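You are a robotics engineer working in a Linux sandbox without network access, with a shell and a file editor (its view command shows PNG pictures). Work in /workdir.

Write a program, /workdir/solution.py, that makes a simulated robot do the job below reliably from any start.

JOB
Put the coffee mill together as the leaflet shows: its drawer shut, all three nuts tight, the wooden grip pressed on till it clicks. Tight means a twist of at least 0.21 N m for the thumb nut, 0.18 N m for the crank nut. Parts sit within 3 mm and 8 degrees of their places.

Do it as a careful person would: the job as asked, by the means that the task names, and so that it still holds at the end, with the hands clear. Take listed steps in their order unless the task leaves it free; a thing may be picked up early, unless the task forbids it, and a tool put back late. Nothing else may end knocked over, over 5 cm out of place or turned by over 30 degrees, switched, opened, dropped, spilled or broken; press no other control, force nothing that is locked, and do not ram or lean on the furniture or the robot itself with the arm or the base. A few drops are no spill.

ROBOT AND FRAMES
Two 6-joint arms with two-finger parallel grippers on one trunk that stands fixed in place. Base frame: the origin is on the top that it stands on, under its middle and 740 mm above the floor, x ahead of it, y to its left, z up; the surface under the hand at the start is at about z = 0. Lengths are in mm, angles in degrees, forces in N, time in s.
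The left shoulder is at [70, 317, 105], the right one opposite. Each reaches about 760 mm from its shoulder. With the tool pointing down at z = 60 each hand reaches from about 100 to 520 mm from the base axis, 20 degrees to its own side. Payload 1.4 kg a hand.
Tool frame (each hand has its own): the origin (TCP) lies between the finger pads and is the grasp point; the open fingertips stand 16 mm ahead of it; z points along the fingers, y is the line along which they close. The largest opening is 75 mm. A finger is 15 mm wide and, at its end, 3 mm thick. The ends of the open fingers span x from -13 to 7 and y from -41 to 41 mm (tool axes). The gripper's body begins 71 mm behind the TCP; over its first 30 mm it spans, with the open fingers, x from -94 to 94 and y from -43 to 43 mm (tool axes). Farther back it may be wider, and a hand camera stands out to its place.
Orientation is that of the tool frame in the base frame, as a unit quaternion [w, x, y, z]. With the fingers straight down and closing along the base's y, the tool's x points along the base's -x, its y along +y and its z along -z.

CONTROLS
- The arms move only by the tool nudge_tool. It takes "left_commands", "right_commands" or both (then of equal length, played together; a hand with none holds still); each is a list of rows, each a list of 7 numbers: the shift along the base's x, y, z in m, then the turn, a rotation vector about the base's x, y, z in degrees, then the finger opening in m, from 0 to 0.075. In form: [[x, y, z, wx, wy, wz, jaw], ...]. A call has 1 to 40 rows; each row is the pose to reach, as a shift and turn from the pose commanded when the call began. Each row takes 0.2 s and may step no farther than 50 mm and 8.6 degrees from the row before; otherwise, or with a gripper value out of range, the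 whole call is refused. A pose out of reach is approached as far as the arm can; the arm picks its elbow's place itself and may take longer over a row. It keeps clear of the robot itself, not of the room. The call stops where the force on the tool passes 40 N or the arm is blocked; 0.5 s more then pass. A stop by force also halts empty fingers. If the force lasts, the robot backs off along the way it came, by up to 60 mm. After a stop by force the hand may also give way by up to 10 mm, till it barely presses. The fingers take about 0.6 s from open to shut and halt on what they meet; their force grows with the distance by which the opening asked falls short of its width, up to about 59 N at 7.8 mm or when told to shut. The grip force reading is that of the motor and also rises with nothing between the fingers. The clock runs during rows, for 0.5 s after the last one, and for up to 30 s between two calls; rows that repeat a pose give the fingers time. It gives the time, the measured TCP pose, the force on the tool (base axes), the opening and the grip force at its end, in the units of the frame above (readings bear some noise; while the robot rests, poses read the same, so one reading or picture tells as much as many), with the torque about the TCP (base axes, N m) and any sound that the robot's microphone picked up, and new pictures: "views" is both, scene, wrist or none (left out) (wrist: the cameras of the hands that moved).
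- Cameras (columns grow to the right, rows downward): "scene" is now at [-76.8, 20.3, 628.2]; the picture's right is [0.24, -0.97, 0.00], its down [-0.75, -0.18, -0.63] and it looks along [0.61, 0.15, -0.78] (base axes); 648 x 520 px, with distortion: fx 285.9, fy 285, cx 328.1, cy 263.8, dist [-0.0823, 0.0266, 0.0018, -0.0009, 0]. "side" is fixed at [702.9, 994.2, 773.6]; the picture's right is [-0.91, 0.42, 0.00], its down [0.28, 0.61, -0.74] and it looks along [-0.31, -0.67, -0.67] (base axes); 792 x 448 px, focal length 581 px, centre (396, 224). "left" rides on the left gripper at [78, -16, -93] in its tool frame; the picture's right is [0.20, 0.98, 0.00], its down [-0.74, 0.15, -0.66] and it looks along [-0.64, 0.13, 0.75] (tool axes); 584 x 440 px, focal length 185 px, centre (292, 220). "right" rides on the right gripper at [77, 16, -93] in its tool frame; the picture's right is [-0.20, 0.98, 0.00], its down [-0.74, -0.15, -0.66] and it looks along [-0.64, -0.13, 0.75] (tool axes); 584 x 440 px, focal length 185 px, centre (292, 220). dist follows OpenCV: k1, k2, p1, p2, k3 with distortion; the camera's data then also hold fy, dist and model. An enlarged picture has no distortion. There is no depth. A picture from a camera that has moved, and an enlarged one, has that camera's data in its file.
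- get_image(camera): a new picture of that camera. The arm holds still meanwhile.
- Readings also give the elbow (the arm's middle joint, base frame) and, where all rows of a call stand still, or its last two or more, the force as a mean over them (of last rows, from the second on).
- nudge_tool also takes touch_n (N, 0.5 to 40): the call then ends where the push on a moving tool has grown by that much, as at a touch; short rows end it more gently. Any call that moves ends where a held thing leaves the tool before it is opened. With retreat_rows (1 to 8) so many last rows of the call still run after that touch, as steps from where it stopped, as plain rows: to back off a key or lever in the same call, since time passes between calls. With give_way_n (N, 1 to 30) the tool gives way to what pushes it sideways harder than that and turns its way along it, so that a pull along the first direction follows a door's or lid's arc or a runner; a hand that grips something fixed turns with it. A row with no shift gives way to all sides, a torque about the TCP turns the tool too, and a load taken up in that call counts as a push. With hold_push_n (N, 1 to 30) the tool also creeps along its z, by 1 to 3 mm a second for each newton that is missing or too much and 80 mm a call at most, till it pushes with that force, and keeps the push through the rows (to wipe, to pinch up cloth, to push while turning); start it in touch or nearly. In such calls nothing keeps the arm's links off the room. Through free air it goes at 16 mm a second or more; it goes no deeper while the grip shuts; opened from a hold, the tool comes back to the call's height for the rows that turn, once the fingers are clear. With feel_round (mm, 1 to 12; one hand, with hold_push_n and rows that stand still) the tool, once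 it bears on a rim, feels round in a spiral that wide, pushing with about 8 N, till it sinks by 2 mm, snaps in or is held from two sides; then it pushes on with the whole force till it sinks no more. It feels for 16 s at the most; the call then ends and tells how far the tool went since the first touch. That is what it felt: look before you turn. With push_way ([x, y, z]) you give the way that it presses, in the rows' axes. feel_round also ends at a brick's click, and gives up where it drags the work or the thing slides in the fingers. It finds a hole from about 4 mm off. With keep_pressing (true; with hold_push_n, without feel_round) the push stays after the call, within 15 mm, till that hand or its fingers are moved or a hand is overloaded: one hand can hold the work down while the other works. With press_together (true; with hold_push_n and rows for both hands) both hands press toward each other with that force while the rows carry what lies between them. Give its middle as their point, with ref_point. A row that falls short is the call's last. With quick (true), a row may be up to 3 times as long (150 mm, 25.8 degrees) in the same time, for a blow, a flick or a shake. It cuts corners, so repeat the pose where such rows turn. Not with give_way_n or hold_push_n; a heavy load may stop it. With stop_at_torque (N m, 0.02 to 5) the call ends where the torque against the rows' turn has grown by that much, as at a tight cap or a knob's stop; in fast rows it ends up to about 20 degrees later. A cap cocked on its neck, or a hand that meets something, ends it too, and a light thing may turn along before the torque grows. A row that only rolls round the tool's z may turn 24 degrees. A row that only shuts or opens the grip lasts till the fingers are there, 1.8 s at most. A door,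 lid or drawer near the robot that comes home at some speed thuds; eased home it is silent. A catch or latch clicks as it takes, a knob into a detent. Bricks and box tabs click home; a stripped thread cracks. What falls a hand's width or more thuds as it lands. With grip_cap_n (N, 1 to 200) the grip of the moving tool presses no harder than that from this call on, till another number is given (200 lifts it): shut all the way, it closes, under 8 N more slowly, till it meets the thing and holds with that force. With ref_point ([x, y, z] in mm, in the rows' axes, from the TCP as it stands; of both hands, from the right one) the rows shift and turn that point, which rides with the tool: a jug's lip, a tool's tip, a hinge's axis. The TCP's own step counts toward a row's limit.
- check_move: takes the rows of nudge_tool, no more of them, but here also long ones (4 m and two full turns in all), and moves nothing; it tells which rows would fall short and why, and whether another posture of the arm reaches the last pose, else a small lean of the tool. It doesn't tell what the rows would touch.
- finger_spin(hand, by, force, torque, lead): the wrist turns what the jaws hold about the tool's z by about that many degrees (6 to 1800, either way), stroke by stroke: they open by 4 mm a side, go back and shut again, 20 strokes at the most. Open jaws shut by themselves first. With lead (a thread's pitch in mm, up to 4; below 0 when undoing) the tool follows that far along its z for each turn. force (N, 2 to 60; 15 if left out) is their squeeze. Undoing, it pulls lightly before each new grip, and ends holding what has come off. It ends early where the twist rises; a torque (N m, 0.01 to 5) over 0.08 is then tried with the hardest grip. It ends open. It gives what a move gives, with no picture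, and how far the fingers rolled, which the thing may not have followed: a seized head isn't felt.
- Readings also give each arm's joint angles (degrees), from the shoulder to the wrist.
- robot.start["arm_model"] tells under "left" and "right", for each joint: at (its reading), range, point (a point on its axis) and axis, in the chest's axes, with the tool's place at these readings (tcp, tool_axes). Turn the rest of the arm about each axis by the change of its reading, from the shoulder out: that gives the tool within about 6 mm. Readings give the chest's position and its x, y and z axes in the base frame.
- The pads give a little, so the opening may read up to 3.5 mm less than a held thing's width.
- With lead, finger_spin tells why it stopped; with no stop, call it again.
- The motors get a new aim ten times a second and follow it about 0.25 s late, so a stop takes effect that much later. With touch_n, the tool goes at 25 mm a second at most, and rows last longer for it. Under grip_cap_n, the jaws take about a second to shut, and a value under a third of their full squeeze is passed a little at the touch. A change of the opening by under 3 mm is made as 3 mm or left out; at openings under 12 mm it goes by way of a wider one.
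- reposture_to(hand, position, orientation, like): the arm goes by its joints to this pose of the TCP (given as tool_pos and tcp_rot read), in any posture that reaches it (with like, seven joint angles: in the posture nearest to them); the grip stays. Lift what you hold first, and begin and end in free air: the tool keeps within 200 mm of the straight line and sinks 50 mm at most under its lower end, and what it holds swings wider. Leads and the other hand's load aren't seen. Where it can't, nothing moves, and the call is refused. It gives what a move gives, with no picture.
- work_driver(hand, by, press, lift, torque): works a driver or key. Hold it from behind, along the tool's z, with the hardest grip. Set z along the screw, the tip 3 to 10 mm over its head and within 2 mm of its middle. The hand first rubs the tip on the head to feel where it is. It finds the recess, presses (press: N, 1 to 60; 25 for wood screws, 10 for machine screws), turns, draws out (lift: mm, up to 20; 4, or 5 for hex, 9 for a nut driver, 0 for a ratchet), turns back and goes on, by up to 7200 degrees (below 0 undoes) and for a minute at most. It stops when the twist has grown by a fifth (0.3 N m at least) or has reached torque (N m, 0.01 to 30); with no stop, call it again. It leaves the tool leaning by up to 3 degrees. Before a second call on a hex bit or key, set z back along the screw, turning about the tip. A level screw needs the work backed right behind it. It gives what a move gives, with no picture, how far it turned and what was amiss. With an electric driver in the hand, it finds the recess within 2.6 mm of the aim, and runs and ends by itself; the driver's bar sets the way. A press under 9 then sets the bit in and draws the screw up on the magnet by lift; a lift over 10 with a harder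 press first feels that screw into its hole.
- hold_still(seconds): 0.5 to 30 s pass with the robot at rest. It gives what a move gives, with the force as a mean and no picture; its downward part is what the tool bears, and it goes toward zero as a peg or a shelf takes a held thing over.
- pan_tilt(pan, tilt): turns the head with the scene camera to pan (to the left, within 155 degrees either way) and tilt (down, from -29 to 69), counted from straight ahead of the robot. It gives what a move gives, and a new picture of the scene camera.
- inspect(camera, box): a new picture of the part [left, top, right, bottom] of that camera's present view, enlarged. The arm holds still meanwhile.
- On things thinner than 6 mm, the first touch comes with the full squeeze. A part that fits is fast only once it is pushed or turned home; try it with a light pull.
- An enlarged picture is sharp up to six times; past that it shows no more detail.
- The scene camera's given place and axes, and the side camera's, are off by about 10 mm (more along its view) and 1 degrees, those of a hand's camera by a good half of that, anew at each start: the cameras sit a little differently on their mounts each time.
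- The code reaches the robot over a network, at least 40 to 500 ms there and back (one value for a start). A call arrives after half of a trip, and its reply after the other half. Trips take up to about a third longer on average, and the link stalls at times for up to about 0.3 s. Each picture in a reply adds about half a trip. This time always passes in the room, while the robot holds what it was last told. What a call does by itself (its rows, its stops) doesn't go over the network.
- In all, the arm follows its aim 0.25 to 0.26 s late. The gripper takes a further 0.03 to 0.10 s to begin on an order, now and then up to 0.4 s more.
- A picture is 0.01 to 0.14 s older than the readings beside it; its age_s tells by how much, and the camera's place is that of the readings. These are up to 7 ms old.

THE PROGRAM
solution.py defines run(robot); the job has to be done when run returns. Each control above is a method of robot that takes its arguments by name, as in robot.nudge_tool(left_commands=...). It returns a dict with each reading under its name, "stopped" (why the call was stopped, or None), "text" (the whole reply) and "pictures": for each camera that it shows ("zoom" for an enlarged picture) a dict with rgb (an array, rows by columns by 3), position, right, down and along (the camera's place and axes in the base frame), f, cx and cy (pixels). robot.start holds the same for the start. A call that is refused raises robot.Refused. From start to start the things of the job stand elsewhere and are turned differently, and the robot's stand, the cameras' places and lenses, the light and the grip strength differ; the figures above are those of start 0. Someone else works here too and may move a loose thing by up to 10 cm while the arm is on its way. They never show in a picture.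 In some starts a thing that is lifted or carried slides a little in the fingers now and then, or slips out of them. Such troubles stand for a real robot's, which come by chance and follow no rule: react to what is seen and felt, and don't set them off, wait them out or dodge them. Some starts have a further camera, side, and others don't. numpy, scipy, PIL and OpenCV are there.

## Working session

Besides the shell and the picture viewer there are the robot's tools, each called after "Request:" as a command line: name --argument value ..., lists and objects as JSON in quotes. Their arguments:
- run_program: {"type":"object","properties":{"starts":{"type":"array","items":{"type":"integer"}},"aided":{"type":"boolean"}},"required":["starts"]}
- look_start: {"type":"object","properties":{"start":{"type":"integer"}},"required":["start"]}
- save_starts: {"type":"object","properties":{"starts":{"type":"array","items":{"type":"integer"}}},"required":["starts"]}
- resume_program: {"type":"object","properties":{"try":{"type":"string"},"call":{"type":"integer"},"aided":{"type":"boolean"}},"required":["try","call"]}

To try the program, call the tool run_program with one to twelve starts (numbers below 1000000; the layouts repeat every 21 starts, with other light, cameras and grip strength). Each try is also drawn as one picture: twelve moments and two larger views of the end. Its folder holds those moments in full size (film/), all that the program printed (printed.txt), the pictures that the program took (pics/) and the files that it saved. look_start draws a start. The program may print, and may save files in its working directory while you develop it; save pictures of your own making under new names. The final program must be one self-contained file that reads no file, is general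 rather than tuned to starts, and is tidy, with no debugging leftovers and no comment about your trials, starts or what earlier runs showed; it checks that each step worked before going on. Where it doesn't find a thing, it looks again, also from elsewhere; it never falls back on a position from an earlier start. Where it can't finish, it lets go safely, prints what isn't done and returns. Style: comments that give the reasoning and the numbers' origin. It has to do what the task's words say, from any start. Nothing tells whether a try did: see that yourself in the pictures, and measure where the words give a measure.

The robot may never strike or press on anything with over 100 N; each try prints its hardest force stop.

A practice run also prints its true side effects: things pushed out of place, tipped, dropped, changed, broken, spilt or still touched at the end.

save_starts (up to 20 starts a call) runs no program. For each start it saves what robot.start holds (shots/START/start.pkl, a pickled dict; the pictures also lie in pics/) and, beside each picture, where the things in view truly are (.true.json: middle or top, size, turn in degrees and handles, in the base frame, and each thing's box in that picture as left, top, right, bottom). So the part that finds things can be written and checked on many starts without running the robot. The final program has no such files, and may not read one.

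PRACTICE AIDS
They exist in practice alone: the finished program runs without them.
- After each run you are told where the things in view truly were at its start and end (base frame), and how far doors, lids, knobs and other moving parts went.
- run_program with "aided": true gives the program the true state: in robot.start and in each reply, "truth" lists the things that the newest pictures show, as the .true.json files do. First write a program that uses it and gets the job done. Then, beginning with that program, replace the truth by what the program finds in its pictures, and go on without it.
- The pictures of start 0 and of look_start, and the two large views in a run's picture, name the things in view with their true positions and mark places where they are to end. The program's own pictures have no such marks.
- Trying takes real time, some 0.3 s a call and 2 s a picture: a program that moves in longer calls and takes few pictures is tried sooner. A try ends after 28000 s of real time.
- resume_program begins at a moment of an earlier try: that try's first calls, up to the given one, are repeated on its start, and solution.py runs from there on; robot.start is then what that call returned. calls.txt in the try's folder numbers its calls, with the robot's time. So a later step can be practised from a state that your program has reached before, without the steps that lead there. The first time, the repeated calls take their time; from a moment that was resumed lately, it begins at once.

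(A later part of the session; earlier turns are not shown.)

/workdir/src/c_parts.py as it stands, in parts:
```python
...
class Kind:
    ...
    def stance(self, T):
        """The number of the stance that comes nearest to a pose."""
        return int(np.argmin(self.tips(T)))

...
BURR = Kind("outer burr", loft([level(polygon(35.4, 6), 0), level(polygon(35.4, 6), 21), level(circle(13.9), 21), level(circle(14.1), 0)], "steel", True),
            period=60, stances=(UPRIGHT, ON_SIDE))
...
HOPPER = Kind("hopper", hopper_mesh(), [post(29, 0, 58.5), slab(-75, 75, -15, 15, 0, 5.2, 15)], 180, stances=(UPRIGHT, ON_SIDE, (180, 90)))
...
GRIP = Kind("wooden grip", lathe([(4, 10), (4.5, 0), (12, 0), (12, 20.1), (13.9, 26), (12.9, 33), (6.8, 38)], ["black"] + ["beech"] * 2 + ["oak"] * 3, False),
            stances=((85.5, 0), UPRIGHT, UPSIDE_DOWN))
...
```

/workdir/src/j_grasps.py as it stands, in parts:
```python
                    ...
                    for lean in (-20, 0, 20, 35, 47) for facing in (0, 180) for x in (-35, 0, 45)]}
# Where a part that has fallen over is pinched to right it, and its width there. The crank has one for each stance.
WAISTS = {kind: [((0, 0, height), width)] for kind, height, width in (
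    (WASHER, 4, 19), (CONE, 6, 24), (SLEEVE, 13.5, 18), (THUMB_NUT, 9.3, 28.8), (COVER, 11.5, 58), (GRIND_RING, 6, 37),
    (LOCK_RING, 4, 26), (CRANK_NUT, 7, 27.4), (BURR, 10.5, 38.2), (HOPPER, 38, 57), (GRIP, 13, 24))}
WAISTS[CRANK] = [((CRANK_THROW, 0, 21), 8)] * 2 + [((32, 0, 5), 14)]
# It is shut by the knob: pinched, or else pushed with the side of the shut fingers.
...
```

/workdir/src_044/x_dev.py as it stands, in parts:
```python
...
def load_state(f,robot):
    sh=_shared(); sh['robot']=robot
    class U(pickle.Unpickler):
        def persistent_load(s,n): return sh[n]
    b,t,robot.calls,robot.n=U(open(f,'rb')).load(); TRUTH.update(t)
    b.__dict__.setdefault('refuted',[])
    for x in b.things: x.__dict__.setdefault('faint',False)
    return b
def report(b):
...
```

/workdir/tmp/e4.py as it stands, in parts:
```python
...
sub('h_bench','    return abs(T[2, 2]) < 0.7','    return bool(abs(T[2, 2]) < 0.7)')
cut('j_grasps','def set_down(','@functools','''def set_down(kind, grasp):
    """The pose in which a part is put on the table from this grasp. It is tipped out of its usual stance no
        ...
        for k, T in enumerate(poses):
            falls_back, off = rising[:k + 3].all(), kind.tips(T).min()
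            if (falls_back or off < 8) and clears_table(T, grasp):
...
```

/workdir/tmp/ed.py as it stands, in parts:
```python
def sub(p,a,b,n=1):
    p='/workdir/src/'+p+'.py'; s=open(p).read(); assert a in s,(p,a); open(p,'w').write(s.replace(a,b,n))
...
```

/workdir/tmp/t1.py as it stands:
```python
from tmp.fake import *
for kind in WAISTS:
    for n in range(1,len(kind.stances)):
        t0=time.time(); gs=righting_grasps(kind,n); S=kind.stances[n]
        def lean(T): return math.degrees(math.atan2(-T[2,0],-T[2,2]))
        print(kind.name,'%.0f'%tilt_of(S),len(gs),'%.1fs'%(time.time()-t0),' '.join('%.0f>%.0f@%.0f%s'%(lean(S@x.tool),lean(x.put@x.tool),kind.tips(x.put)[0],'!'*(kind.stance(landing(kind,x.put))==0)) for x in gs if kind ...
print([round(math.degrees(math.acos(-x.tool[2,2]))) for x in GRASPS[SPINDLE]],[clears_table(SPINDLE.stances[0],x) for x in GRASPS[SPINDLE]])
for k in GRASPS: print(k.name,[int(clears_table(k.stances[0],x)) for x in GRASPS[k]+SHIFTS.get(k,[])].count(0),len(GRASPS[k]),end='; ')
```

```bash
cd /workdir && cat tmp/sim.py tmp/fake.py tmp/x2.py; sed -n 1,215p src/k_plan.py
```

```text
"""Kinematic dry run of the whole job with perfect sight."""
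from tmp.fake import *
import traceback
LEAF=pickle.load(open('/workdir/tmp/leaf.pkl','rb'))
def true_pose(t):
    k,off=NAMES[t['name']]
    if k is GRIP: return flat(*t['centre'][:2],t['yaw'])@pose(-apply(GRIP.stances[0],GRIP.middle)*(1,1,0))@GRIP.stances[0]
    return flat(*t['centre'][:2],t['yaw'],t['foot_top_z'][0])@pose((*off,0))
OUT=[]
def say(*a): OUT.append(' '.join(map(str,a))); V and print(*a,flush=True)
class Fake(Mill):
    def __init__(s,k,jig=0):
        T,table,start,mounts=LEAF[k]; s.robot=None; s.arms={x:Arm(x,s) for x in SIDES}; s.take(start); s.bearings=Bearings(mounts); s.things=[]; s.table=table; s.clock=0; s.width={}; s.refuted=[]; s.spindle_drawn=False; s.shunned=[]; s.under_way=None
        rng=np.random.default_rng(jig); G=flat(*rng.normal(0,6,2),rng.normal(0,1)) if jig else np.eye(4)
        for t in L[str(k)]:
            th=Thing(NAMES[t['name']][0],G@true_pose(t),s); s.things.append(th)
            if th.kind is CASE: s.bearings.forget_case(th.lying,1,1)
            if th.kind is SPINDLE: s.things.append(Thing(BLOCK,flat(*th.lying[:2,3],yaw_of(th.lying)),s))
        s.things.append(Thing(LEAFLET,T,s))
    def survey(s):
        for arm in s.arms.values():
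            arm.line(shifted(arm.T,20*Z)); arm.follow([arm.true_q,solve_arm(arm.side,parked(arm.side,arm.q[0]))],rest=1)
        s.park()
    def check_things(s): s.clock+=1.5
    def find_case(s,name): s.clock+=1; return True
    def sight_loose(s,t,name): s.clock+=1; return (None,Fit(t.T))
    def lay(s,*a): pass
    def sight_tilt(s,*a): pass
    def sight_seated(s,t,*a): s.clock+=1; return Fit(t.T)
    def sight_held(s,arm,*a,**k): s.clock+=1; return Fit(arm.held.T)
    def close_on(s,arm,grasp,*a,**k): s.width[arm.side]=grasp.width; return Mill.close_on(s,arm,grasp,*a,**k)
    def sight_spindle(s,n): return None
    def reach_crank(s,way): s.width[way.side]=way.grasp.width; say('      crank hold',D(way),'crank %.0f'%s.crank, 'CRANKED'*(abs(s.crank)>20)); return Mill.reach_crank(s,way)
    def rake(s,t,way): s.width[way.side]=0; say('      RAKE',t.kind.name,D(way),t.middle[:2],way.extra); Mill.rake(s,t,way)
    def stroked(s,nut,*a): s.turns=nut.turned/360
    def screw(s,nut,way,helper=None): say('      screw',D(way)); s.turns=0; s.span=way.extra; Mill.screw(s,nut,way,helper)
    def take_thing(s,t,way): say('      take',t.kind.name,D(way),t.middle[:2]); Mill.take_thing(s,t,way)
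    def put_down(s,way): say('      PUT DOWN',s.arms[way.side].held.kind.name,way.goal[:2,3]); Mill.put_down(s,way)
    def slide_case(s,way): say('      SLIDE',D(way),s.bearings.case()[:2,3],round(yaw_of(s.bearings.case())),'->',way.goal[:2,3],round(yaw_of(way.goal))); Mill.slide_case(s,way)
    def swing_crank(s,g,b): say('      SWING %.0f'%s.crank,g); Mill.swing_crank(s,g,b)
    def troubled(s,t): say('   TROUBLE',t,[f.name for f in traceback.extract_tb(t.__traceback__)][1:])
def D(x): return '(%s lean %.0f sc %.0f %s)'%(x.side,math.degrees(math.acos(np.clip(-x.grasp.tool[2,2],-1,1))),x.score,x.extra if np.isscalar(x.extra) else '')
def play(self,aims,jaws=None,pressing=False,**o):
    b=self.rig; jaws=np.broadcast_to(self.jaw if jaws is None else jaws,len(aims)); b.clock+=0.2*len(aims)+0.8; prev=self.aim; f=3 if o.get('quick') else 1
    who=[x.name for x in traceback.extract_stack()][-5:-1]
    for A in aims:
        d,a=apart(prev,A); prev=A
        if d>50*f or a>8.6*f: say('   STEP TOO LONG',round(d),round(a,1),who)
        if slack(self.side,A)<-4 : say('   REACH',round(slack(self.side,A)),who); break
    self.aim=self.read=aims[-1]; self.q=solve_arm(self.side,self.aim); self.jaw=float(jaws[-1])
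    if self.jaw>self.gap or self.jaw>b.width.get(self.side,0): self.gap=self.jaw
    else: self.gap=max(b.width.get(self.side,0)-1,0)
    self.buckled=False
    other=self.other; g=least_gap(b.arm_balls(self.side,self.true_q,self.gap),b.arm_balls(other.side,other.true_q,other.gap))
    if g<0: say('   ARMS TOUCH',round(g),who)
    return dict(text='click',stopped='torque' if 'stop_at_torque' in o and b.turns>6 else None)
Arm.play=play
def may_reach(self,T,jaw):
    room=self.rig.room(self); c=room.crowding(room.balls(solve_arm(self.side,T),jaw)); return 55-c>float(os.environ.get('GAP',15))
Arm.may_reach=may_reach
g['print']=lambda *a:None
def go(k,jig=0):
    OUT.clear(); b=Fake(k,jig); t0=time.process_time(); ok=True
    for step in b.steps():
        say('  ',step[0],'%.0fs cpu %.0f'%(b.clock,time.process_time()-t0))
        try: b.insist(*step[1:])
        except Trouble as e: say('FAILED',step[0],e); ok=False; break
        except Exception: say('CRASH',traceback.format_exc()); ok=False; break
    if ok: b.stand_clear()
    txt='\n'.join(OUT); open(f'/workdir/tmp/sim{k}.txt','w').write(txt+'\n')
    print(k,'OK' if ok else OUT[-1][-600:],'sim %.0f cpu %.0f'%(b.clock,time.process_time()-t0),{w:txt.count(w) for w in ('PUT DOWN','RAKE','SLIDE','SWING','CRANKED','would meet','TROUBLE','TOO LONG','REACH','TOUCH') if w in txt},flush=True)
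    return b
V=False
if __name__=='__main__':
    V=len(sys.argv)==2
    for k in sys.argv[1:]: go(*map(int,k.split(':')))
import dev,json,sys,time,glob,os,pickle,numpy as np
g=dev.load(*[os.path.basename(f)[:-3] for f in sorted(glob.glob('/workdir/src/[a-w]_*.py'))]); globals().update(g)
src=open('/workdir/src/x_dev.py').read(); exec(src[src.index('NAMES='):src.index('def true_pose')])
L=json.load(open('/workdir/layouts.json'))

def trs(b,kind):
    return [x for x in b.robot.truth or [] if x['name'] in NAMES and NAMES[x['name']][0] is kind]
def run(robot):
    b=Mill(Spy(robot)); b.insist(b.survey); dump(b,1); log('   state 1 call',b.robot.calls)
    b.missing=lambda:[]
    dice=np.random.default_rng(int(b.the(CASE).middle[0]*10)); dropped=[]
    for kind in (THUMB_NUT,CRANK_NUT,CONE,SLEEVE,COVER,BURR,GRIND_RING,LOCK_RING,WASHER,GRIP,CRANK,HOPPER,DRAWER):
        try:
            t=b.the(kind); J=Judge(b,[t])
            way=best(w for side in SIDES for gr in GRASPS[kind] for w in J.picks(kind,t.T,side,gr)[:1] if not w.blockers and not w.tight)
            if not way: log('NOWAY',kind.name); continue
            b.take_thing(t,way); arm=b.arms[way.side]
            spots=list(itertools.islice(b.spots(t,None,[arm.side]),6)); done=False
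            for spot in spots:
                for _ in range(6):
                    lean=math.degrees(math.acos(-arm.T[2,2]))+dice.choice([0,15,30,-30,55,-55])
                    T=pose((*spot,dice.uniform(130,210)),tool_rot(heading(vec(*spot,0)-ARM_FOOT[arm.side]),lean))
                    if slack(arm.side,T)>3 and b.room(arm).at(T,75)>25: done=True; break
                if done: break
            if done: b.travel(arm,T)
            p=t.middle; arm.held=t.holder=None; b.things.remove(t)
            arm.play([shifted(arm.aim,vec(0,12*k,8*k)) for k in (1,2,3)],min(75,arm.grasp.width+12))
            b.robot.hold_still(seconds=6); b.park(arm); b.look('scene')
            known=[o.middle for o in b.things if o.kind is kind]
            xs=[x for x in trs(b,kind) if all(norm(vec(*x['centre'])-m)>12 for m in known)]
            log('DROP',kind.name,p,[(x['centre'],x['yaw'],x['tilt']) for x in xs],'v%d'%(b.robot.n-1))
            if not xs: continue
            c=vec(*xs[0]['centre']); r=max(kind.radius,kind.height/2)
            dummy=Kind('dummy',BLOCK.mesh,[post(r,0,2*c[2]+5)]); 
            b.look('scene',c+np.outer((-r,r),X)+0*Y,25+r/2); log('   scene v%d'%(b.robot.n-1))
            if xs[0]['tilt']>15 or kind is GRIP:
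                arm=b.go_and_see(c,(220,280,340))
                if arm: b.look(arm.side,c,30+r); log('   hand v%d'%(b.robot.n-1))
            o=Thing(kind,flat(*c[:2],xs[0]['yaw'])@pose(-kind.middle*(1,1,0)),b); o.blocks=lambda c=c,r=r:placed_blocks([post(r,0,2*c[2]+5)],flat(*c[:2])); o.kind=BLOCK
            b.things.append(o); dropped.append(o)
        except Trouble as e:
            log('trouble',kind.name,e); b.recover()
            for arm in b.arms.values():
                if arm.held: b.let_go(arm)
        except StopIteration: log('gone',kind.name)
    b.park(); del b.missing; b.things=[t for t in b.things if t not in dropped]; b.look('scene'); dump(b,2); log('   state 2 call',b.robot.calls)


# --------------------------------------------------------------------------------------
# Planning: which arm, which grasp, from which side; and what has to make way first.
# --------------------------------------------------------------------------------------

class Way:
    """One way to do something. `goal` is the pose of the thing to which the grasp applies;
    `balls` is the room that the arm needs, and `blockers` are the loose things in it. The tool's
    pose at the work is `tool`; the `tight` poses lie so near the robot that they may be barred."""

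    def __init__(self, side, grasp, goal, score, balls, blockers, tool=None, tight=()):
        self.side, self.grasp, self.goal, self.tool, self.tight = side, grasp, goal, tool, list(tight)
        self.score, self.balls, self.blockers = score, balls, blockers
        self.extra = self.helper = self.turn = None


def ranked(ways):
    return sorted(filter(None, ways), key=lambda way: -way.score)


def best(ways):
    return next(iter(ranked(ways)), None)


class Judge:
    """Rates runs of tool poses. Fixed things rule a run out; loose ones only cost, since they can be moved.
    `mill` stands for the case and its parts, when the question is about another place or stage."""

    def __init__(self, bench, skip=(), mill=None):
        things = [thing for thing in bench.things if thing not in skip and not thing.holder]
        fixed = [thing.blocks() for thing in things if not thing.loose and (mill is None or thing.seat is None and thing.kind is not CASE)]
        self.rooms = {side: Room(side, bench.bearings.mount(side)[:3, 3], fixed + (mill or []), None, bench.surroundings()) for side in SIDES}
        loose = [(thing, block) for thing in things if thing.loose for block in thing.blocks()]
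        self.shunned = bench.shunned
        self.owners, self.blocks = [thing for thing, _ in loose], np.reshape([block for _, block in loose], (-1, 9))

    def in_the_way(self, balls):
        """The loose things within 5 mm of these balls, and the clearance of the rest."""
        near = np.nonzero(blocks_near(self.blocks, balls))[0]
        gaps = gaps_to(self.blocks[near], balls).min(0)
        return list(dict.fromkeys(self.owners[k] for k in near[gaps < 5])), gaps[gaps >= 5].min(initial=99)

    def rate(self, side, grasp, goal, poses, gap=None, load=None, margin=2):
        """The way through these poses, or None. A load counts at the first of them."""
        joints = []
        for T in poses:
            q = solve_arm(side, T)
            if q is None or (q < JOINT_LOW + 1).any() or (q > JOINT_HIGH - 1).any():
                return None
            joints.append(q)
        cost = grasp.cost + sum(cost for name, P, cost in self.shunned if name == side and any(
            norm(P[:3, 3] - T[:3, 3]) < 25 and apart(P, T)[1] < 10 for T in poses))
        if cost == math.inf:
            return None
        room, swept, clear = self.rooms[side], [], 12.0
        for q in joints:
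            swept.append(room.balls(q, grasp.opening if gap is None else gap, None if swept else load))
            gaps = room.gaps(q, swept[-1])
            # The fingers have to come close; only the rest of the arm earns by its clearance.
            clear = min(clear, gaps[:FINGERS.start].min(), gaps[FINGERS.stop:].min())
            if clear < margin or gaps[FINGERS].min() < -0.5:
                return None
        crowding = [room.crowding(balls) for balls in swept]
        swept, joints = np.vstack(swept), np.array(joints)
        blockers, rest = self.in_the_way(swept)
        spare = min((joints - JOINT_LOW).min(), (JOINT_HIGH - joints).min(), 20)
        # Within 20 mm of the robot, the controller bars about every other pose.
        cost += 0.15 * max(crowding) + 0.5 * max(max(crowding) - 35, 0) + 20 * len(blockers)
        score = min(clear, rest) + 0.4 * spare - 0.03 * np.abs(joints[0, 4:]).sum() - cost
        return Way(side, grasp, goal, score, swept, blockers, poses[0], itertools.compress(poses, crowding))

    def picks(self, kind, T, side, grasp):
        """The ways to take a thing at T with this arm and grasp, best first."""
        if norm(T[:2, 3] - ARM_FOOT[side][:2]) > 860:
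            return []
        ways = []
        for turn in likes(kind, T):
            tool = T @ turn @ grasp.tool
            poses = [tool, backed_off(tool, 40)] + [shifted(tool, 40 * Z)] * (kind is SPINDLE)
            ways.append(self.rate(side, grasp, T @ turn, poses))
        return ranked(ways)


def longest_arc(ways):
    """The longest unbroken run among ways that go once round, 10 degrees apart; 120 degrees are enough."""
    runs = [list(itertools.takewhile(bool, (ways + ways)[k:k + 13])) for k in range(len(ways))]
    return max(runs, key=lambda run: (len(run), sum(way.score for way in run)))


class Planner(Survey):
    def fitting_ways(self, kind, C, seats=None, crank=0.0):
        """For each arm and grasp, the best way to put a part on."""
        fitting, judge = FITTINGS[kind], Judge(self, mill=mill_blocks(C, kind, crank))
        seats = seats or [seat_of(kind, crank) @ turn for turn in likes(kind)]
        heights = [fitting.hover - fitting.seat, fitting.gates[-1] - fitting.seat, fitting.release - fitting.seat]
        return ranked(best(judge.rate(side, grasp, seat, [shifted(C @ seat @ grasp.tool, h * Z) for h in heights], grasp.width + 10) for seat in seats)
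                      for side in SIDES for grasp in GRASPS[kind])

    def facings(self, kind, C, side, grasp, judge, stud=0.0):
        """The ways to hold a nut, from all sides in the order in which it is turned."""
        fitting = FITTINGS[kind]
        seats = [seat_of(kind, stud=stud) @ flat(0, 0, -turn) for turn in range(0, 360, 10)]
        return [judge.rate(side, grasp, seat, [shifted(C @ seat @ grasp.tool, h * Z) for h in (0, fitting.release - fitting.seat + 4)], grasp.width + 10)
                for seat in seats]

    def stroke_way(self, kind, C, judge, arc):
        """The way to put a nut on in the middle of an arc and to turn it through that; `extra` is its span."""
        if len(arc) < 5:
            return None
        span, grasp, fitting = 10 * (len(arc) - 1), arc[0].grasp, FITTINGS[kind]
        goal = arc[0].goal @ flat(0, 0, -span / 2)
        way = judge.rate(arc[0].side, grasp, goal, [shifted(C @ goal @ grasp.tool, (fitting.hover - fitting.seat) * Z)], grasp.width + 10)
        if way:
            way.extra, way.score = span, np.mean([each.score for each in arc]) + span / 6
            way.tool, way.tight = arc[len(arc) // 2].tool, way.tight + arc[0].tight + arc[-1].tight
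            way.balls = np.vstack([way.balls] + [each.balls for each in arc[::2]])
            way.blockers = judge.in_the_way(way.balls)[0]
        return way

    def thumb_nut_ways(self, C, stud):
        judge = Judge(self, mill=mill_blocks(C, THUMB_NUT))
        return ranked(self.stroke_way(THUMB_NUT, C, judge, longest_arc(self.facings(THUMB_NUT, C, side, grasp, judge, stud)))
                      for side in SIDES for grasp in GRASPS[THUMB_NUT])

    def crank_grasp_ways(self, C, crank, grasps, before):
        """Ways to come at the crank's pin or grip along the fingers."""
        judge, P = Judge(self, mill=mill_blocks(C, before, crank)), C @ seat_of(CRANK, crank)
        return ranked(judge.rate(side, grasp, P, [P @ grasp.tool, P @ grasp.tool @ pose((0, 0, -40))], max(grasp.opening, 34))
                      for side in SIDES for grasp in grasps)

    def crank_nut_ways(self, C, crank):
        """The spindle would turn along, so the other hand has to hold the crank's pin: that is each way's `helper`."""
        judge, helpers, ways = Judge(self, mill=mill_blocks(C, CRANK_NUT, crank)), self.crank_grasp_ways(C, crank, PIN_GRASPS, CRANK_NUT), []
        for side, grasp in itertools.product(SIDES, GRASPS[CRANK_NUT][4:]):
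            around = self.facings(CRANK_NUT, C, side, grasp, judge)
            arcs = [(longest_arc([way if way and least_gap(way.balls[::3], helper.balls[::2]) > 22 else None for way in around]), helper)
                    for helper in helpers if helper.side != side and any(around)]
            for arc, helper in sorted(arcs, key=lambda pair: -3 * len(pair[0]) - pair[1].score)[:2]:
                way = self.stroke_way(CRANK_NUT, C, judge, arc)
                if way:
                    way.helper, way.score = helper, way.score + helper.score / 2
                    ways.append(way)
        return ranked(ways)

    def grip_ways(self, C, crank):
        """The ways to put the grip on its pin; none unless it can be squeezed home there as well."""
        return self.crank_grasp_ways(C, crank, SQUEEZES, None) and self.fitting_ways(GRIP, C, crank=crank)

    def drawer_ways(self, C):
        """The drawer is set on the plinth and pushed in till `extra` mm are left and the fingers near the case."""
        judge, ways = Judge(self, [self.the(DRAWER)], mill_blocks(C, DRAWER)), []
        for side, grasp in itertools.product(SIDES, GRASPS[DRAWER]):
            load = balls_of(DRAWER)
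            load[:, :3] = apply(inv(grasp.tool), load[:, :3])
            for left in (34, 48, 60, 72):
                start, end = (C @ DRAWER_SEAT @ pose((0, -out, 0)) @ grasp.tool for out in (104, left))
                way = judge.rate(side, grasp, DRAWER_SEAT, [shifted(start, 4 * Z), shifted(start, 30 * Z), end, backed_off(end, 35)], grasp.width + 10, load)
                if way:
                    way.extra, way.score = left, way.score - left / 12
                    ways.append(way)
                    break
        return ranked(ways)

    def shutting_ways(self, C, left):
        built = self.the(BURR).seat is not None
        judge = Judge(self, [self.the(DRAWER)], None if built else mill_blocks(C, DRAWER))
        ends = [C @ DRAWER_SEAT @ pose((0, -out, 0)) for out in (left + 6, 0)]
        return ranked(judge.rate(side, grasp, DRAWER_SEAT, [T for end in ends for T in (end @ grasp.tool, backed_off(end @ grasp.tool, 35))])
                      for side in SIDES for grasp in DRAWER_SHUTS)

    def suits_drawer(self, C):
        return bool(self.shutting_ways(C, 72) and self.drawer_ways(C))

    def crank_span(self, C, crank):
        """By how much a stroke could turn the crank nut with the crank pointing that way; 0 unless the grip can follow."""
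        return max((way.extra for way in self.grip_ways(C, crank) and self.crank_nut_ways(C, crank)), default=0)

    def suits_mill(self, C, span, cranks):
        """Whether every later step could be done with the case at C, the nuts turned by `span`
        degrees a stroke, and the crank pointing one of these ways."""
        spindle = self.the(SPINDLE)
        judge = Judge(self, [spindle])
        return (all(any(way.extra >= span for way in self.thumb_nut_ways(C, stud)) for stud in (-STUD_OUT, STUD_OUT))
                and any(self.crank_span(C, crank) >= span for crank in cranks)
                and any(judge.picks(SPINDLE, spindle.T, way.side, way.grasp) for way in self.fitting_ways(SPINDLE, C))
                and all(self.fitting_ways(kind, C) for kind in (BURR, WASHER, HOPPER, LOCK_RING)))

    def case_move(self, suits):
        """The least troublesome slide of the case to a place that suits, or None."""
        C, judge = self.bearings.case(), Judge(self, mill=[])
        # Its outline with the drawer's knob, as balls that stand 12 mm out for the slide's wandering.
        rim = np.array([(x, y, 22) for x in np.linspace(-68, 68, 8) for y in np.linspace(-75, 54, 8) if abs(x) > 60 or not -70 < y < 50])
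        fixed = np.vstack([judge.rooms["left"].solids, judge.rooms["left"].column, *self.surroundings()])
        options = []
        for dx, dy, turn in itertools.product(range(-210, 211, 35), range(-280, 281, 35), range(-150, 151, 25)):
            goal = flat(C[0, 3] + dx, C[1, 3] + dy, yaw_of(C) + turn)
            near, far = sorted(norm(goal[:2, 3] - foot[:2]) for foot in ARM_FOOT.values())
            if 230 < near < 440 and far < 740 and (dx or dy or turn):
                steps = [between(C, goal, share) for share in np.linspace(0, 1, 2 + int(math.hypot(dx, dy) / 30 + abs(turn) / 15))]
                balls = np.c_[np.vstack([apply(T, rim) for T in steps[1:]]), np.full(len(rim) * (len(steps) - 1), 22.0)]
                if gaps_to(fixed, balls).min() > 0 and self.on_table(balls[:, :3]).min() > 30:
                    # A stud behind the hopper is hard to get at, so they should stand side by side as the arm sees them.
                    askew = abs(unit(min((goal[:3, 3] - foot for foot in ARM_FOOT.values()), key=norm)) @ goal[:3, 0])
                    # The farther hand has to reach the crank, which is hard if that points outward.
                    outward = max(abs(goal[1, 3]) - 100, 0) * (goal[1, 3] * goal[1, 0] > 0)
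                    cost = (math.hypot(dx, dy) / 12 + abs(turn) / 8 + abs(near - 340) / 8 + 12 * askew + outward / 4
                            + 8 * len(judge.in_the_way(balls)[0]))
                    options.append((cost, steps, balls))
        refused = []
        for _, steps, balls in sorted(options, key=lambda option: option[0]):
            goal = steps[-1]
            if any(distance < 40 and angle < 20 for distance, angle in (apart(goal, T) for T in refused)):
                continue
            way = best(judge.rate(side, grasp, goal, [T @ grasp.tool for T in steps] + [shifted(T @ grasp.tool, 35 * Z) for T in (C, goal)])
```

```bash
cd /workdir && sed -n 215,350p src/k_plan.py; ./py tmp/t1.py
```

```text
            way = best(judge.rate(side, grasp, goal, [T @ grasp.tool for T in steps] + [shifted(T @ grasp.tool, 35 * Z) for T in (C, goal)])
                       for side in SIDES for grasp in CASE_GRASPS)
            if way and suits(goal):
                way.balls = np.vstack([way.balls, balls])
                way.blockers = judge.in_the_way(way.balls)[0]
                return way
            refused += [goal] * bool(way)
            if len(refused) > 30:
                break
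        return None

    def spots(self, thing, keep_out, sides):
        """Free places on the table, the handiest for these arms first."""
        radius = max(thing.kind.radius, thing.kind.height / 2 + 4)
        cells = np.array([(x, y, 10, radius) for x in range(-60, 700, 25) for y in range(-800, 801, 25)], float)
        cells = cells[self.on_table(cells) > radius + 35]
        blocks = [other.blocks() for other in self.things if other is not thing and not other.holder]
        blocks += [placed_blocks(POLE, np.eye(4)), *self.surroundings()] + [placed_blocks(FOOT, flat(*foot[:2])) for foot in ARM_FOOT.values()]
        free = gaps_to(np.vstack(blocks), cells).min(1)
        if keep_out is not None:
            low = keep_out[keep_out[:, 2] - keep_out[:, 3] < thing.kind.height + 15]
            gaps = np.linalg.norm(cells[:, None, :2] - low[:, :2], axis=2) - low[:, 3]
            free = np.minimum(free, gaps.min(1, initial=999) - radius + 8)
        reaches = np.array([np.linalg.norm(cells[:, :2] - ARM_FOOT[side][:2], axis=1) for side in sides])
        cost = (np.maximum(np.abs(reaches - 370) - 70, 0).sum(0) + 0.15 * np.linalg.norm(cells[:, :2] - thing.middle[:2], axis=1) - 2 * np.minimum(free, 60)
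                + 2 * np.maximum(170 - np.linalg.norm(cells[:, :2] - self.the(CASE).middle[:2], axis=1), 0))
        taken = []
        for k in np.argsort(cost):
            if free[k] > 20 and reaches.max(0)[k] < 660 and all(norm(cells[k, :2] - before) > 45 for before in taken):
                taken.append(cells[k, :2])
                yield cells[k, :2]

    def put_aside_way(self, thing, holds, wanted=(), keep_out=None):
        """How to put a thing down so that one of the wanted ways can take it from there. `holds` are the
        ways in which it can be picked up now. Gives the hold and the put, or None."""
        kind, judge, found = thing.kind, Judge(self, [thing]), []
        puts = {hold: set_down(kind, hold.grasp) for hold in holds}

        def worth(T, sides):
            """Of the best way to go on from where it comes to rest; if that is on its side, it has to be righted next."""
            number = kind.stance(T)
            takes = [(way.side, way.grasp, way.score) for way in wanted] if number == 0 else [
                (side, grasp, 0) for side in sides for grasp in righting_grasps(kind, number) if kind.tips(grasp.put)[0] < kind.tips(T)[0] - 20]
            return max((pick.score + score for side, grasp, score in takes for pick in judge.picks(kind, T, side, grasp)[:1]
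                        if not pick.blockers), default=None)

        for sides in dict.fromkeys(frozenset([hold.side] + [way.side for way in wanted[:1]]) for hold in holds):
            feasible = 0
            for spot in itertools.islice(self.spots(thing, keep_out, sides), 40):
                onward, count = {}, len(found)
                for hold, yaw in itertools.product([hold for hold in holds if hold.side in sides], ROUND):
                    T = flat(*spot, yaw) @ puts[hold]
                    put = judge.rate(hold.side, hold.grasp, T, [T @ hold.grasp.tool, backed_off(T @ hold.grasp.tool, 40)])
                    if put and not put.blockers:
                        T = landing(kind, T)
                        key = kind.stance(T), round(heading(T[:3, 2])) if on_its_side(T) else round(yaw_of(T)) % (kind.period or 1)
                        if key not in onward:
                            onward[key] = worth(T, sides) if wanted else 0
                        if onward[key] is not None:
                            found.append((hold.score + put.score + onward[key] - feasible, hold, put))
                feasible += len(found) > count
                if feasible == 4:
                    break
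        return max(found, key=lambda option: option[0])[1:] if found else None

    def rake_way(self, thing):
        """With the hand rolled over, the camera no longer limits the lean and the arm reaches some 40 mm
        farther. A corner of the shut fingers then drops into a hole and draws the thing in by `extra`."""
        judge, ways = Judge(self, [thing]), []
        for side, (hole, radius), roll, lean, short in itertools.product(SIDES, HOOKS.get(thing.kind, ()), (-55, 55, -65, 65, -80, 80), range(40, 73), (0, 1.5, 3)):
            hole = apply(thing.T, hole)
            if norm(hole - ARM_FOOT[side]) < 600:
                continue
            outward = unit((hole - ARM_FOOT[side]) * (1, 1, 0))
            R = tool_rot(heading(outward), lean) @ rz(roll)
            corner = min(TIP_CORNERS @ R.T, key=lambda point: point[2])
            tool = pose(hole + (max(9 - radius, -radius / 3) - short) * outward - 0.4 * radius * Z - corner, R)
            lane = np.array([(*(thing.middle - share * outward)[:2], 10, thing.kind.radius) for share in (15, 30)])
            way = judge.rate(side, Grasp(0, inv(thing.T) @ tool, lean / 2 + 4 * short + 3 * (abs(roll) < 60), 0), thing.T, [tool, backed_off(tool, 30), shifted(tool, -35 * outward)], margin=0)
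            if way:
                way.extra, way.balls = -35 * outward, np.vstack([way.balls, lane])
                way.blockers = judge.in_the_way(way.balls)[0]
                ways.append(way)
        return best(ways)

    def push_way(self, thing):
        """A thing that lies too near the robot or the leaflet to be gripped is pushed out by `extra`.
        The shut fingertips meet it at its foot, so that it doesn't tip; the hand may stand any way."""
        judge, own, ways = Judge(self, [thing]), thing.blocks(), []
        fixed, hand = np.vstack([judge.rooms["left"].solids, judge.rooms["left"].column]), hand_balls(0, vec(78, 0, -93))
        for direction in map(along, range(0, 360, 20)):
            lane = np.array([(*(thing.middle + share * direction)[:2], 14, 0) for share in range(-100, 46)])
            rooms, start = gaps_to(fixed, lane[100:]).min(1), lane[:100][gaps_to(own, lane[:100] * (1, 1, 0.3, 1)).min(1) > 9][-1]
            if rooms[-1] < rooms[0] + 6 or rooms.min() < rooms[0] - 2 or self.on_table(lane[-1]) < 40:
                continue
            for facing, lean, roll in itertools.product(range(0, 360, 30), (10, 30, 50, 65), (0, 90, 180, 270)):
                R = tool_rot(facing, lean) @ rz(roll)
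                tool = pose(vec(*start[:2], 3) - R @ FINGER_TIP * (1, 1, 0) - (TIP_CORNERS @ R[2]).min() * Z, R)
                balls = np.vstack([np.c_[apply(T, hand[:, :3]), hand[:, 3]] for T in (tool, shifted(tool, 8 * Z), backed_off(tool, 20))])
                gaps, touching = (gaps_to(own, placed).min(1) for placed in (balls, balls[:len(hand)] + (*7 * direction, 0)))
                if gaps.min() < 2 or (balls[:len(hand)][touching < 0, 2] > 12).any():
                    continue
                for side in SIDES:
                    way = judge.rate(side, Grasp(0, inv(thing.T) @ tool, 0, 0), thing.T,
                                     [tool, backed_off(tool, 30), shifted(tool, 45 * direction), backed_off(shifted(tool, 45 * direction), 30)])
                    if way:
                        way.extra, way.balls = 45 * direction, np.vstack([way.balls, lane[115::15] + (0, 0, 0, thing.kind.radius)])
                        way.blockers = judge.in_the_way(way.balls)[0]
                        way.score += (rooms[-1] - rooms[0]) / 3
                        ways.append(way)
        return best(ways)

    def swing_way(self, crank, turn, grasps, before):
        """The hold that takes the crank farthest through a turn; `extra` is the tool's poses on the way."""
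        C, ways = self.bearings.case(), []
        marks = np.linspace(0, turn, math.ceil(abs(turn) / 12) + 1)[1:]
        judges = [Judge(self, mill=mill_blocks(C, before, crank + mark)) for mark in marks]
        for start, share in itertools.product(self.crank_grasp_ways(C, crank, grasps, before)[:40], (0, 0.7)):
            way = Way(start.side, start.grasp, start.goal, start.score, start.balls, [], start.tool, start.tight)
            way.extra = []
            for mark, judge in zip(marks, judges):
                # The pin turns between the pads, so the hand needn't turn all the way with the crank.
                P = C @ seat_of(CRANK, crank + mark)
                tool = turned(P @ start.grasp.tool, (share - 1) * mark * Z, apply(P, (CRANK_THROW, 0, 0)))
                step = judge.rate(start.side, start.grasp, P, [tool, tool @ pose((0, 0, -30))], 40)
                if not step or step.blockers:
                    break
                way.extra.append(tool)
                way.tight += step.tight[:1]
                way.score, way.balls, way.turn = way.score + 10, np.vstack([way.balls, step.balls]), mark
            ways += [way] * bool(way.extra)
        return best(ways)
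thrust washer 90 52 0.2s 
cone burr 106 52 0.2s -38>47@21! -38>44@24! -33>46@27! -33>46@27! -26>47@33! -26>47@33! 33>-40@33! 33>-37@36! 41>-38@27! 41>-38@27! 47>-38@21! 47>-38@21!
cone burr 180 36 0.2s -38>37@105 -38>37@105 -38>37@105 -38>37@105 -33>42@105 -33>42@105 -33>42@105 -33>42@105 -26>46@108 -26>46@108 -26>46@108 -26>46@108 33>-39@108 33>-39@108 33>-39@108 33>-39@108 41>-34@105 41>-34@105 41>-34@105 41>-34@105 47>-28@105 47>-28@105 47>-28@105 47>-28@105
sleeve 90 52 0.2s -38>49@3! -38>46@6! 47>-40@3! 47>-40@3!
thumb nut 90 52 0.2s -38>46@6! -38>46@6! -33>48@9! -33>45@12! -26>46@18! -26>46@18! -15>48@27! -15>45@30! -15>-42@63! -15>-39@66! 0>48@42! 0>48@42! 0>-42@48! 0>-39@51! 20>47@63! 20>47@63! 20>-40@30! 20>-40@30! 33>-39@18! 33>-39@18! 41>-40@9! 41>-37@12! 47>-40@3! 47>-37@6!
thumb nut 180 36 0.2s -38>49@93 -38>49@93 -38>49@93 -38>49@93 41>-43@96 41>-43@96 47>-40@93 47>-40@93 47>-40@93 47>-40@93
hopper cover 90 56 0.3s -38>46@6! -38>46@6! -33>48@9! -33>48@9! -26>49@15! -26>49@15! -26>-47@69! -26>-47@69! -15>51@24! -15>51@24! -15>-48@57! -15>-48@57! 0>51@39! 0>51@39! 0>-45@45! 0>-45@45! 20>53@57! 20>53@57! 20>-43@27! 20>-43@27! 33>54@69! 33>54@69! 33>-42@15! 33>-42@15! 41>-40@9! 41>-40@9! 47>-40@3! 47>-40@3! 53>-37@0! 53>-37@0!
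hopper cover 180 36 0.2s -38>52@90 -38>52@90 -38>52@90 -38>52@90 -33>54@93 -33>54@93 -33>54@93 -33>54@93 41>-49@90 41>-49@90 41>-49@90 41>-49@90 47>-43@90 47>-43@90 47>-43@90 47>-43@90
grind ring 90 52 0.2s -38>43@9! -38>37@15! -33>45@12! -33>42@15! -26>46@18! -26>46@18! -15>48@27! -15>48@27! -15>-42@63! -15>-42@63! 0>48@42! 0>48@42! 0>-42@48! 0>-42@48! 20>50@60! 20>50@60! 20>-40@30! 20>-40@30! 33>-39@18! 33>-39@18! 41>-37@12! 41>-37@12! 47>-37@6! 47>-34@9!
lock ring 90 52 0.2s -38>34@18! -38>25@27! -33>39@18! -33>27@30! -26>43@21! -26>34@30! -15>45@30! -15>42@33! -15>-39@66! -15>-39@66! 0>48@42! 0>45@45! 0>-39@51! 0>-39@51! 20>47@63! 20>47@63! 20>-37@33! 20>-37@33! 33>-36@21! 33>-36@21! 41>-37@12! 41>-28@21! 47>-34@9! 47>-22@21!
crank nut 90 52 0.2s -38>46@6! -38>37@15! -33>45@12! -33>42@15! -26>46@18! -26>46@18! -15>48@27! -15>45@30! 0>48@42! 0>48@42! 20>-40@30! 20>-40@30! 33>-39@18! 33>-39@18! 41>-37@12! 41>-37@12! 47>-37@6! 47>-37@6!
crank nut 180 36 0.2s -38>49@93 -38>46@96 -38>49@93 -38>46@96 47>-40@93 47>-40@93 47>-40@93 47>-40@93
outer burr 90 52 0.2s -38>46@6! -38>46@6! -33>48@9! -33>48@9! -26>49@15! -26>46@18! -15>48@27! -15>48@27! 0>51@39! 0>48@42! 0>-45@45! 0>-42@48! 20>-43@27! 20>-40@30! 33>-42@15! 33>-39@18! 41>-40@9! 41>-40@9! 47>-40@3! 47>-37@6!
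hopper 90 46 0.1s -38>52@0! -38>52@0! -33>57@0! -33>57@0! -26>58@6! -26>58@6! -15>60@15! -15>60@15! 0>63@27! 0>60@30! 0>-60@30! 0>-57@33! 20>-55@15! 20>-55@15! 33>-54@3! 33>-54@3! 41>-49@0! 41>-49@0! 47>-43@0! 47>-43@0! 53>-37@0! 53>-37@0!
hopper 180 0 0.0s 
wooden grip 0 36 0.2s -38>48@0! -38>48@0! -33>46@6! -33>46@6! -26>48@12! -26>48@12! -15>49@21! -15>49@21! 0>-43@42! 0>-40@45! 0>50@36! 0>50@36! 20>-41@24! 20>-41@24! 33>-40@12! 33>-40@12! 41>-42@3! 41>-38@6! 47>-38@0! 47>-38@0!
wooden grip 180 40 0.2s -38>48@9! -38>48@9! -33>49@12! -33>46@15! -26>50@18! -26>48@21! -15>50@30! -15>50@30! 0>53@42! 20>-44@30! 20>-44@30! 33>-43@18! 33>-40@21! 41>-41@12! 41>-41@12! 47>-41@6! 47>-38@9! 53>-42@0! 53>-39@3!
crank arm 90 33 0.1s -38>52@0! -38>49@3! -33>51@6! -33>51@6! -26>52@12! -26>52@12! -15>51@24! -15>51@24! 20>-46@24! 33>-45@12! 33>-45@12! 41>-46@3! 41>-43@6! 47>-43@0! 47>-43@0!
crank arm 90 33 0.1s -38>52@0! -38>49@3! -33>51@6! -33>51@6! -26>52@12! -26>52@12! -15>51@24! -15>51@24! 20>-46@24! 33>-45@12! 33>-45@12! 41>-46@3! 41>-43@6! 47>-43@0! 47>-43@0!
crank arm 170 25 0.2s 
[40, 55, 70, 10, 10, 25, 40, 55, 70, 57, 64, 72, 82] [np.False_, np.False_, np.False_, np.False_, np.False_, np.False_, np.False_, np.False_, np.False_, np.True_, np.True_, np.True_, np.True_]
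thrust washer 0 8; cone burr 0 8; sleeve 0 8; thumb nut 0 8; hopper cover 0 9; grind ring 0 8; lock ring 0 8; crank nut 0 8; outer burr 0 9; spindle 9 13; hopper 0 96; crank arm 0 87; wooden grip 0 12; drawer 0 46; 
```

```bash
cd /workdir && cat > tmp/e5.py <<'EOF'
from tmp.ed import *
sub('j_grasps','falls_back, off = rising[:k + 3].all(),','falls_back, off = rising[1:k + 3].all(),')
sub('j_grasps','''(BURR, 10.5, 38.2), (HOPPER, 38, 57), (GRIP, 13, 24))}
''','''(BURR, 10.5, 38.2), (GRIP, 13, 24))}
WAISTS[HOPPER] = [((0, 0, 38), 57), ((0, 0, 49), 57)]
''')
sub('j_grasps','The crank has one for each stance.','The hopper and the crank have one for each stance.')
sub('x_dev',"""    b.__dict__.setdefault('refuted',[])
    for x in b.things: x.__dict__.setdefault('faint',False)
""","""    b.__dict__.setdefault('refuted',[]); b.__dict__.setdefault('spindle_drawn',False)
    for x in b.things: x.__dict__.setdefault('faint',False); x.__dict__.setdefault('tumbled',False); x.__dict__.setdefault('unsure',False)
""")
EOF
cat tmp/ed.py; PYTHONPATH=. python3 tmp/e5.py && ./py tmp/t1.py | grep -E "washer|hopper 180" | cut -c1-400
```

```text
def sub(p,a,b,n=1):
    p='/workdir/src/'+p+'.py'; s=open(p).read(); assert a in s,(p,a); open(p,'w').write(s.replace(a,b,n))
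def cut(p,a,b,new=''):
    """replace from the start of a up to (not including) b"""
    p='/workdir/src/'+p+'.py'; s=open(p).read(); i=s.index(a); j=s.index(b,i) if b else len(s); open(p,'w').write(s[:i]+new+s[j:])
thrust washer 90 52 0.3s -38>28@24! -38>16@36! -33>33@24! -33>18@39! -26>37@27! -26>22@42! -15>45@30! -15>30@45! 0>45@45! 0>39@51! 0>-39@51! 0>-36@54! 20>47@63! 20>47@63! 20>-37@33! 20>-37@33! 33>-36@21! 33>-30@27! 41>-34@15! 41>-25@24! 47>-31@12! 47>-19@24!
hopper 180 6 0.0s -38>52@90 -38>52@90 -38>52@90 -38>52@90 -33>54@93 -33>54@93
thrust washer 0 8; cone burr 0 8; sleeve 0 8; thumb nut 0 8; hopper cover 0 9; grind ring 0 8; lock ring 0 8; crank nut 0 8; outer burr 0 9; spindle 9 13; hopper 0 96; crank arm 0 87; wooden grip 0 12; drawer 0 46; 
```

```bash
cd /workdir && time ./simall 0 1 2 3 4 5 6 7 8 9 11 12 13 14 15 16 17 18 19
```

```text
0 OK sim 1161 cpu 13 {'PUT DOWN': 1, 'SLIDE': 1}
1 OK sim 1252 cpu 35 {'PUT DOWN': 4, 'SLIDE': 2, 'would meet': 7, 'TROUBLE': 7}
2 OK sim 1223 cpu 21 {'PUT DOWN': 3, 'RAKE': 4, 'SLIDE': 1}
3 OK sim 1137 cpu 15 {'PUT DOWN': 4, 'would meet': 9, 'TROUBLE': 9}
4 OK sim 1142 cpu 17 {'PUT DOWN': 1, 'RAKE': 2, 'SLIDE': 1}
5 OK sim 1186 cpu 16 {'PUT DOWN': 4, 'SLIDE': 1, 'would meet': 4, 'TROUBLE': 4}
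6 OK sim 1202 cpu 17 {'PUT DOWN': 3, 'RAKE': 2, 'SLIDE': 1}
7 OK sim 1198 cpu 14 {'PUT DOWN': 3, 'SLIDE': 1}
8 OK sim 1146 cpu 16 {'PUT DOWN': 2, 'SLIDE': 1}
9 OK sim 1132 cpu 12 {'PUT DOWN': 4}
11 OK sim 1144 cpu 12 {'PUT DOWN': 1, 'SLIDE': 1}
12 OK sim 1168 cpu 14 {'PUT DOWN': 1, 'SLIDE': 1}
13 OK sim 1153 cpu 24 {'PUT DOWN': 2, 'would meet': 11, 'TROUBLE': 11}
14 OK sim 1225 cpu 18 {'PUT DOWN': 4, 'RAKE': 3, 'SLIDE': 1}
15 OK sim 1184 cpu 19 {'PUT DOWN': 3, 'RAKE': 1, 'SLIDE': 1, 'would meet': 7, 'TROUBLE': 7}
16 OK sim 1143 cpu 13 {'PUT DOWN': 2, 'SLIDE': 1}
17 OK sim 1121 cpu 10 {'PUT DOWN': 1}
18 OK sim 1144 cpu 16 {'PUT DOWN': 2, 'SLIDE': 1}
19 OK sim 1207 cpu 17 {'PUT DOWN': 3, 'RAKE': 2, 'SLIDE': 1}
real	2m48.009s
user	5m18.302s
sys	0m0.657s
```

```bash
cd /workdir && grep -l "slipped out" runs/*/log.txt; grep -h -i -o "\['[^]]*\(slid\|slip\|leaves\|left the\|no longer\)[^]]*\]" runs/*/replies.txt | sed 's/[0-9.]\+/N/g' | sort | uniq -c | sort -rn | head; sed -n 1,184p src/g_rig.py
```

```text
# --------------------------------------------------------------------------------------
# The robot. Callers give and get true poses; the calibration turns them into readings.
# --------------------------------------------------------------------------------------

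class Trouble(Exception):
    """A step didn't work as planned."""


class Barred(Trouble):
    """The controller wouldn't go where a plan leads; nothing has been tried yet."""


class Arm:
    def __init__(self, side, rig):
        self.side, self.rig = side, rig
        self.q = self.read = self.aim = None                   # read joints and pose, commanded pose
        self.gap = self.buckled = None                         # read opening; whether the elbow is bent the wrong way
        self.jaw = 75.0                                        # commanded opening
        self.held = self.hold = self.grasp = None              # the thing, its pose in the tool frame, how it was taken

    def take(self, reply):
        w, *xyz = reply[self.side + "_tcp_rot"]
        R = Rotation.from_quat([*xyz, w]).as_matrix()
        joints = joints_from_reading(self.side, reply[self.side + "_joint angles"])
        by_joints, self.buckled = forward(self.side, joints), joints[2] < FOREARM_BEND - 3
        # Both readings of the orientation are rounded, so their mean is better than either.
        self.read = pose(reply[self.side + "_tool_pos"], between(pose(R=R), by_joints, 0.5)[:3, :3])
        q = solve_arm(self.side, self.read)
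        self.q, self.gap = joints if q is None else q, reply[self.side + "_finger_gap"]
        if self.aim is None:
            self.aim = self.read

    @property
    def T(self):
        return self.rig.bearings.tool(self.side, self.q)

    @property
    def other(self):
        return self.rig.arms[SIDES[self.side == "left"]]

    @property
    def true_q(self):
        return self.q + self.rig.bearings.bend(self.side, self.q)

    @property
    def aimed(self):
        """The true pose that the present command stands for."""
        q = solve_arm(self.side, self.aim)
        return self.rig.bearings.tool(self.side, self.q if q is None else q)

    def command_for(self, T):
        q = solve_arm(self.side, T)
        q = None if q is None else self.rig.bearings.reading_for(self.side, q)
        if q is None or q[2] < FOREARM_BEND + 7:
            raise Trouble("a pose is out of reach")
        return forward(self.side, q)

    def rows(self, aims, jaws):
        return {self.side + "_commands": [[float(v) for v in (*(A[:3, 3] - self.aim[:3, 3]) / 1000, *rotvec(A @ inv(self.aim)), np.clip(jaw, 0, 75) / 1000)]
                                          for A, jaw in zip(aims, jaws)]}

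    def may_reach(self, T, jaw):
        return "no clear posture" not in self.rig.robot.check_move(**self.rows([self.command_for(T)], [jaw]))["text"]

    def play(self, aims, jaws=None, pressing=False, **options):
        """Send commanded poses as rows, with an opening for each. Only a stop on torque is no trouble."""
        jaws = np.broadcast_to(self.jaw if jaws is None else jaws, len(aims))
        for first in range(0, len(aims), 40):
            part = slice(first, first + 40)
            try:
                reply = self.rig.take(self.rig.robot.nudge_tool(**self.rows(aims[part], jaws[part]), **options))
            except self.rig.robot.Refused as refusal:
                raise Trouble(f"a move was refused: {refusal}") from refusal
            self.aim, self.jaw = aims[part][-1], float(jaws[part][-1])
            distance, angle = apart(self.aim, self.read)
            if reply["stopped"] or distance > 70 or "out of reach" in reply["text"] and (angle > 20 or not pressing and distance > 15):
                self.aim = self.read
                if "stop_at_torque" in options and re.search("torque|twist", reply["stopped"] or ""):
                    break
                raise Trouble(reply["stopped"] or ("the arm would meet the robot" if "would meet" in reply["text"] else "the arm couldn't follow"))
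        return reply

    def glide(self, aims, pace=1.0, jaw=None, rest=0):
        """Run through commanded poses, easing in and out. At pace 1 a row is 40 mm or 7.5 degrees."""
        aims = [self.aim] + list(aims)
        marks = np.cumsum([0] + [max(d / 40, a / 7.5, 1e-6) for d, a in map(apart, aims, aims[1:])]) / pace
        rows = []
        for start, end in itertools.pairwise(np.linspace(0, marks[-1], math.ceil(marks[-1] / 33) + 1)):
            count = math.ceil(end - start + min(2.0, 1.5 * (end - start)))
            speeds = np.minimum(1, np.minimum(np.arange(count) + 1, count - np.arange(count)) / 3)
            for mark in start + (end - start) * np.cumsum(speeds) / speeds.sum():
                k = min(max(np.searchsorted(marks, mark), 1), len(aims) - 1)
                rows.append(between(aims[k - 1], aims[k], (mark - marks[k - 1]) / (marks[k] - marks[k - 1])))
        if self.q[2] < FOREARM_BEND + 18:
            # From a straight arm the controller may bend the elbow either way, which shows after some 10 mm.
            count = next((k for k, q in enumerate(solve_arm(self.side, T) for T in rows) if q is not None and q[2] > FOREARM_BEND + 22), 0)
            if count:
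                self.play(rows[:count], jaw)
                rows = rows[count:]
        self.unbuckle()
        return self.play(rows + rows[-1:] * rest, jaw)

    def unbuckle(self):
        if self.buckled:
            *xyz, w = Rotation.from_matrix(self.read[:3, :3]).as_quat()
            self.rig.take(self.rig.robot.reposture_to(hand=self.side, position=self.read[:3, 3].tolist(), orientation=[float(v) for v in (w, *xyz)],
                                                      like=reading_from_joints(self.side, self.q)))
            self.aim = self.read

    def line(self, *poses, speed=100, jaw=None, rest=0):
        """Straight lines through true poses, at up to `speed` mm/s."""
        return self.glide([self.command_for(T) for T in poses], speed / 200, jaw, rest)

    def follow(self, path, pace=1.0, jaw=None, rest=0):
        """Along a path of true joint angles."""
        dense = [a + (b - a) * share for a, b in itertools.pairwise(path)
                 for share in np.linspace(0, 1, math.ceil(np.abs(b - a).max() / 4) + 2)[1:]]
        return self.glide([forward(self.side, self.rig.bearings.reading_for(self.side, q)) for q in dense], pace, jaw, rest)

    def trim(self, share=1.0):
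        """Rows are relative, so a load's droop is made good by counting from where the hand is."""
        self.aim = between(self.aim, self.read, share)

    def grip(self, jaw, **options):
        return self.play([self.aim] * 2, jaw, **options)


class Rig:
    def __init__(self, robot):
        self.robot = robot
        self.arms = {side: Arm(side, self) for side in SIDES}
        self.take(robot.start)
        self.lenses = dict(robot.start["pictures"])
        self.bearings = Bearings({side: inv(self.arms[side].read) @ camera_pose(self.lenses[side]) for side in SIDES})

    def take(self, reply):
        for arm in self.arms.values():
            if arm.side + "_tool_pos" in reply:
                arm.take(reply)
        return reply

    def turn_head(self, pan, tilt):
        reply = self.take(self.robot.pan_tilt(pan=float(pan), tilt=float(np.clip(tilt, -29, 69))))
        self.lenses["scene"] = reply["pictures"]["scene"]

    def given(self, name):
        return camera_pose(self.lenses["scene"]) if name == "scene" else self.arms[name].q.copy()

    def box_around(self, name, points):
        """The box of that camera's picture that holds these points, of the picture's own shape."""
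        lens = self.lenses[name]
        size = vec(*lens["rgb"].shape[1::-1])
        if points is None:
            return [0, 0, *size]
        local = apply(inv(self.bearings.camera(name, self.given(name))), points)
        rays = np.clip(local[:, :2] / np.maximum(local[:, 2:], 10), -1.7, 1.7)
        k1, k2 = lens.get("dist", (0, 0))[:2]
        squares = (rays ** 2).sum(1, keepdims=True)
        at = rays * (1 + k1 * squares + k2 * squares ** 2) * lens["f"] + (lens["cx"], lens["cy"])
        low, high = np.clip(at.min(0), 0, size), np.clip(at.max(0), 0, size)
        half = size / 2 * np.clip(((high - low) / size).max(), 1 / 6, 1)      # sharp up to six times
        middle = np.clip((low + high) / 2, half, size - half)
        return [*(middle - half), *(middle + half)]

    def look(self, name, points=None, around=0.0):
        """A picture, enlarged to show these points with `around` mm to spare."""
        if points is not None:
            points = np.atleast_2d(points)
            points = (points[::len(points) // 200 + 1, None] + around * np.vstack([np.eye(3), -np.eye(3)])).reshape(-1, 3)
        box = [float(v) for v in self.box_around(name, points)]
        picture = self.robot.inspect(camera=name, box=box)["pictures"]["zoom"]
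        given = camera_pose(picture) if name == "scene" else self.given(name)
        view = View(picture, self.bearings.camera(name, given))
        view.name, view.given = name, given
        if name != "scene":
            view.hiders = [finger_mesh(self.arms[name].gap).at(inv(self.bearings.mount(name)))]
        return view

    def renew(self, view):
        """Bring a view's camera pose up to date with the calibration."""
        view.camera = self.bearings.camera(view.name, view.given)
        return view
```

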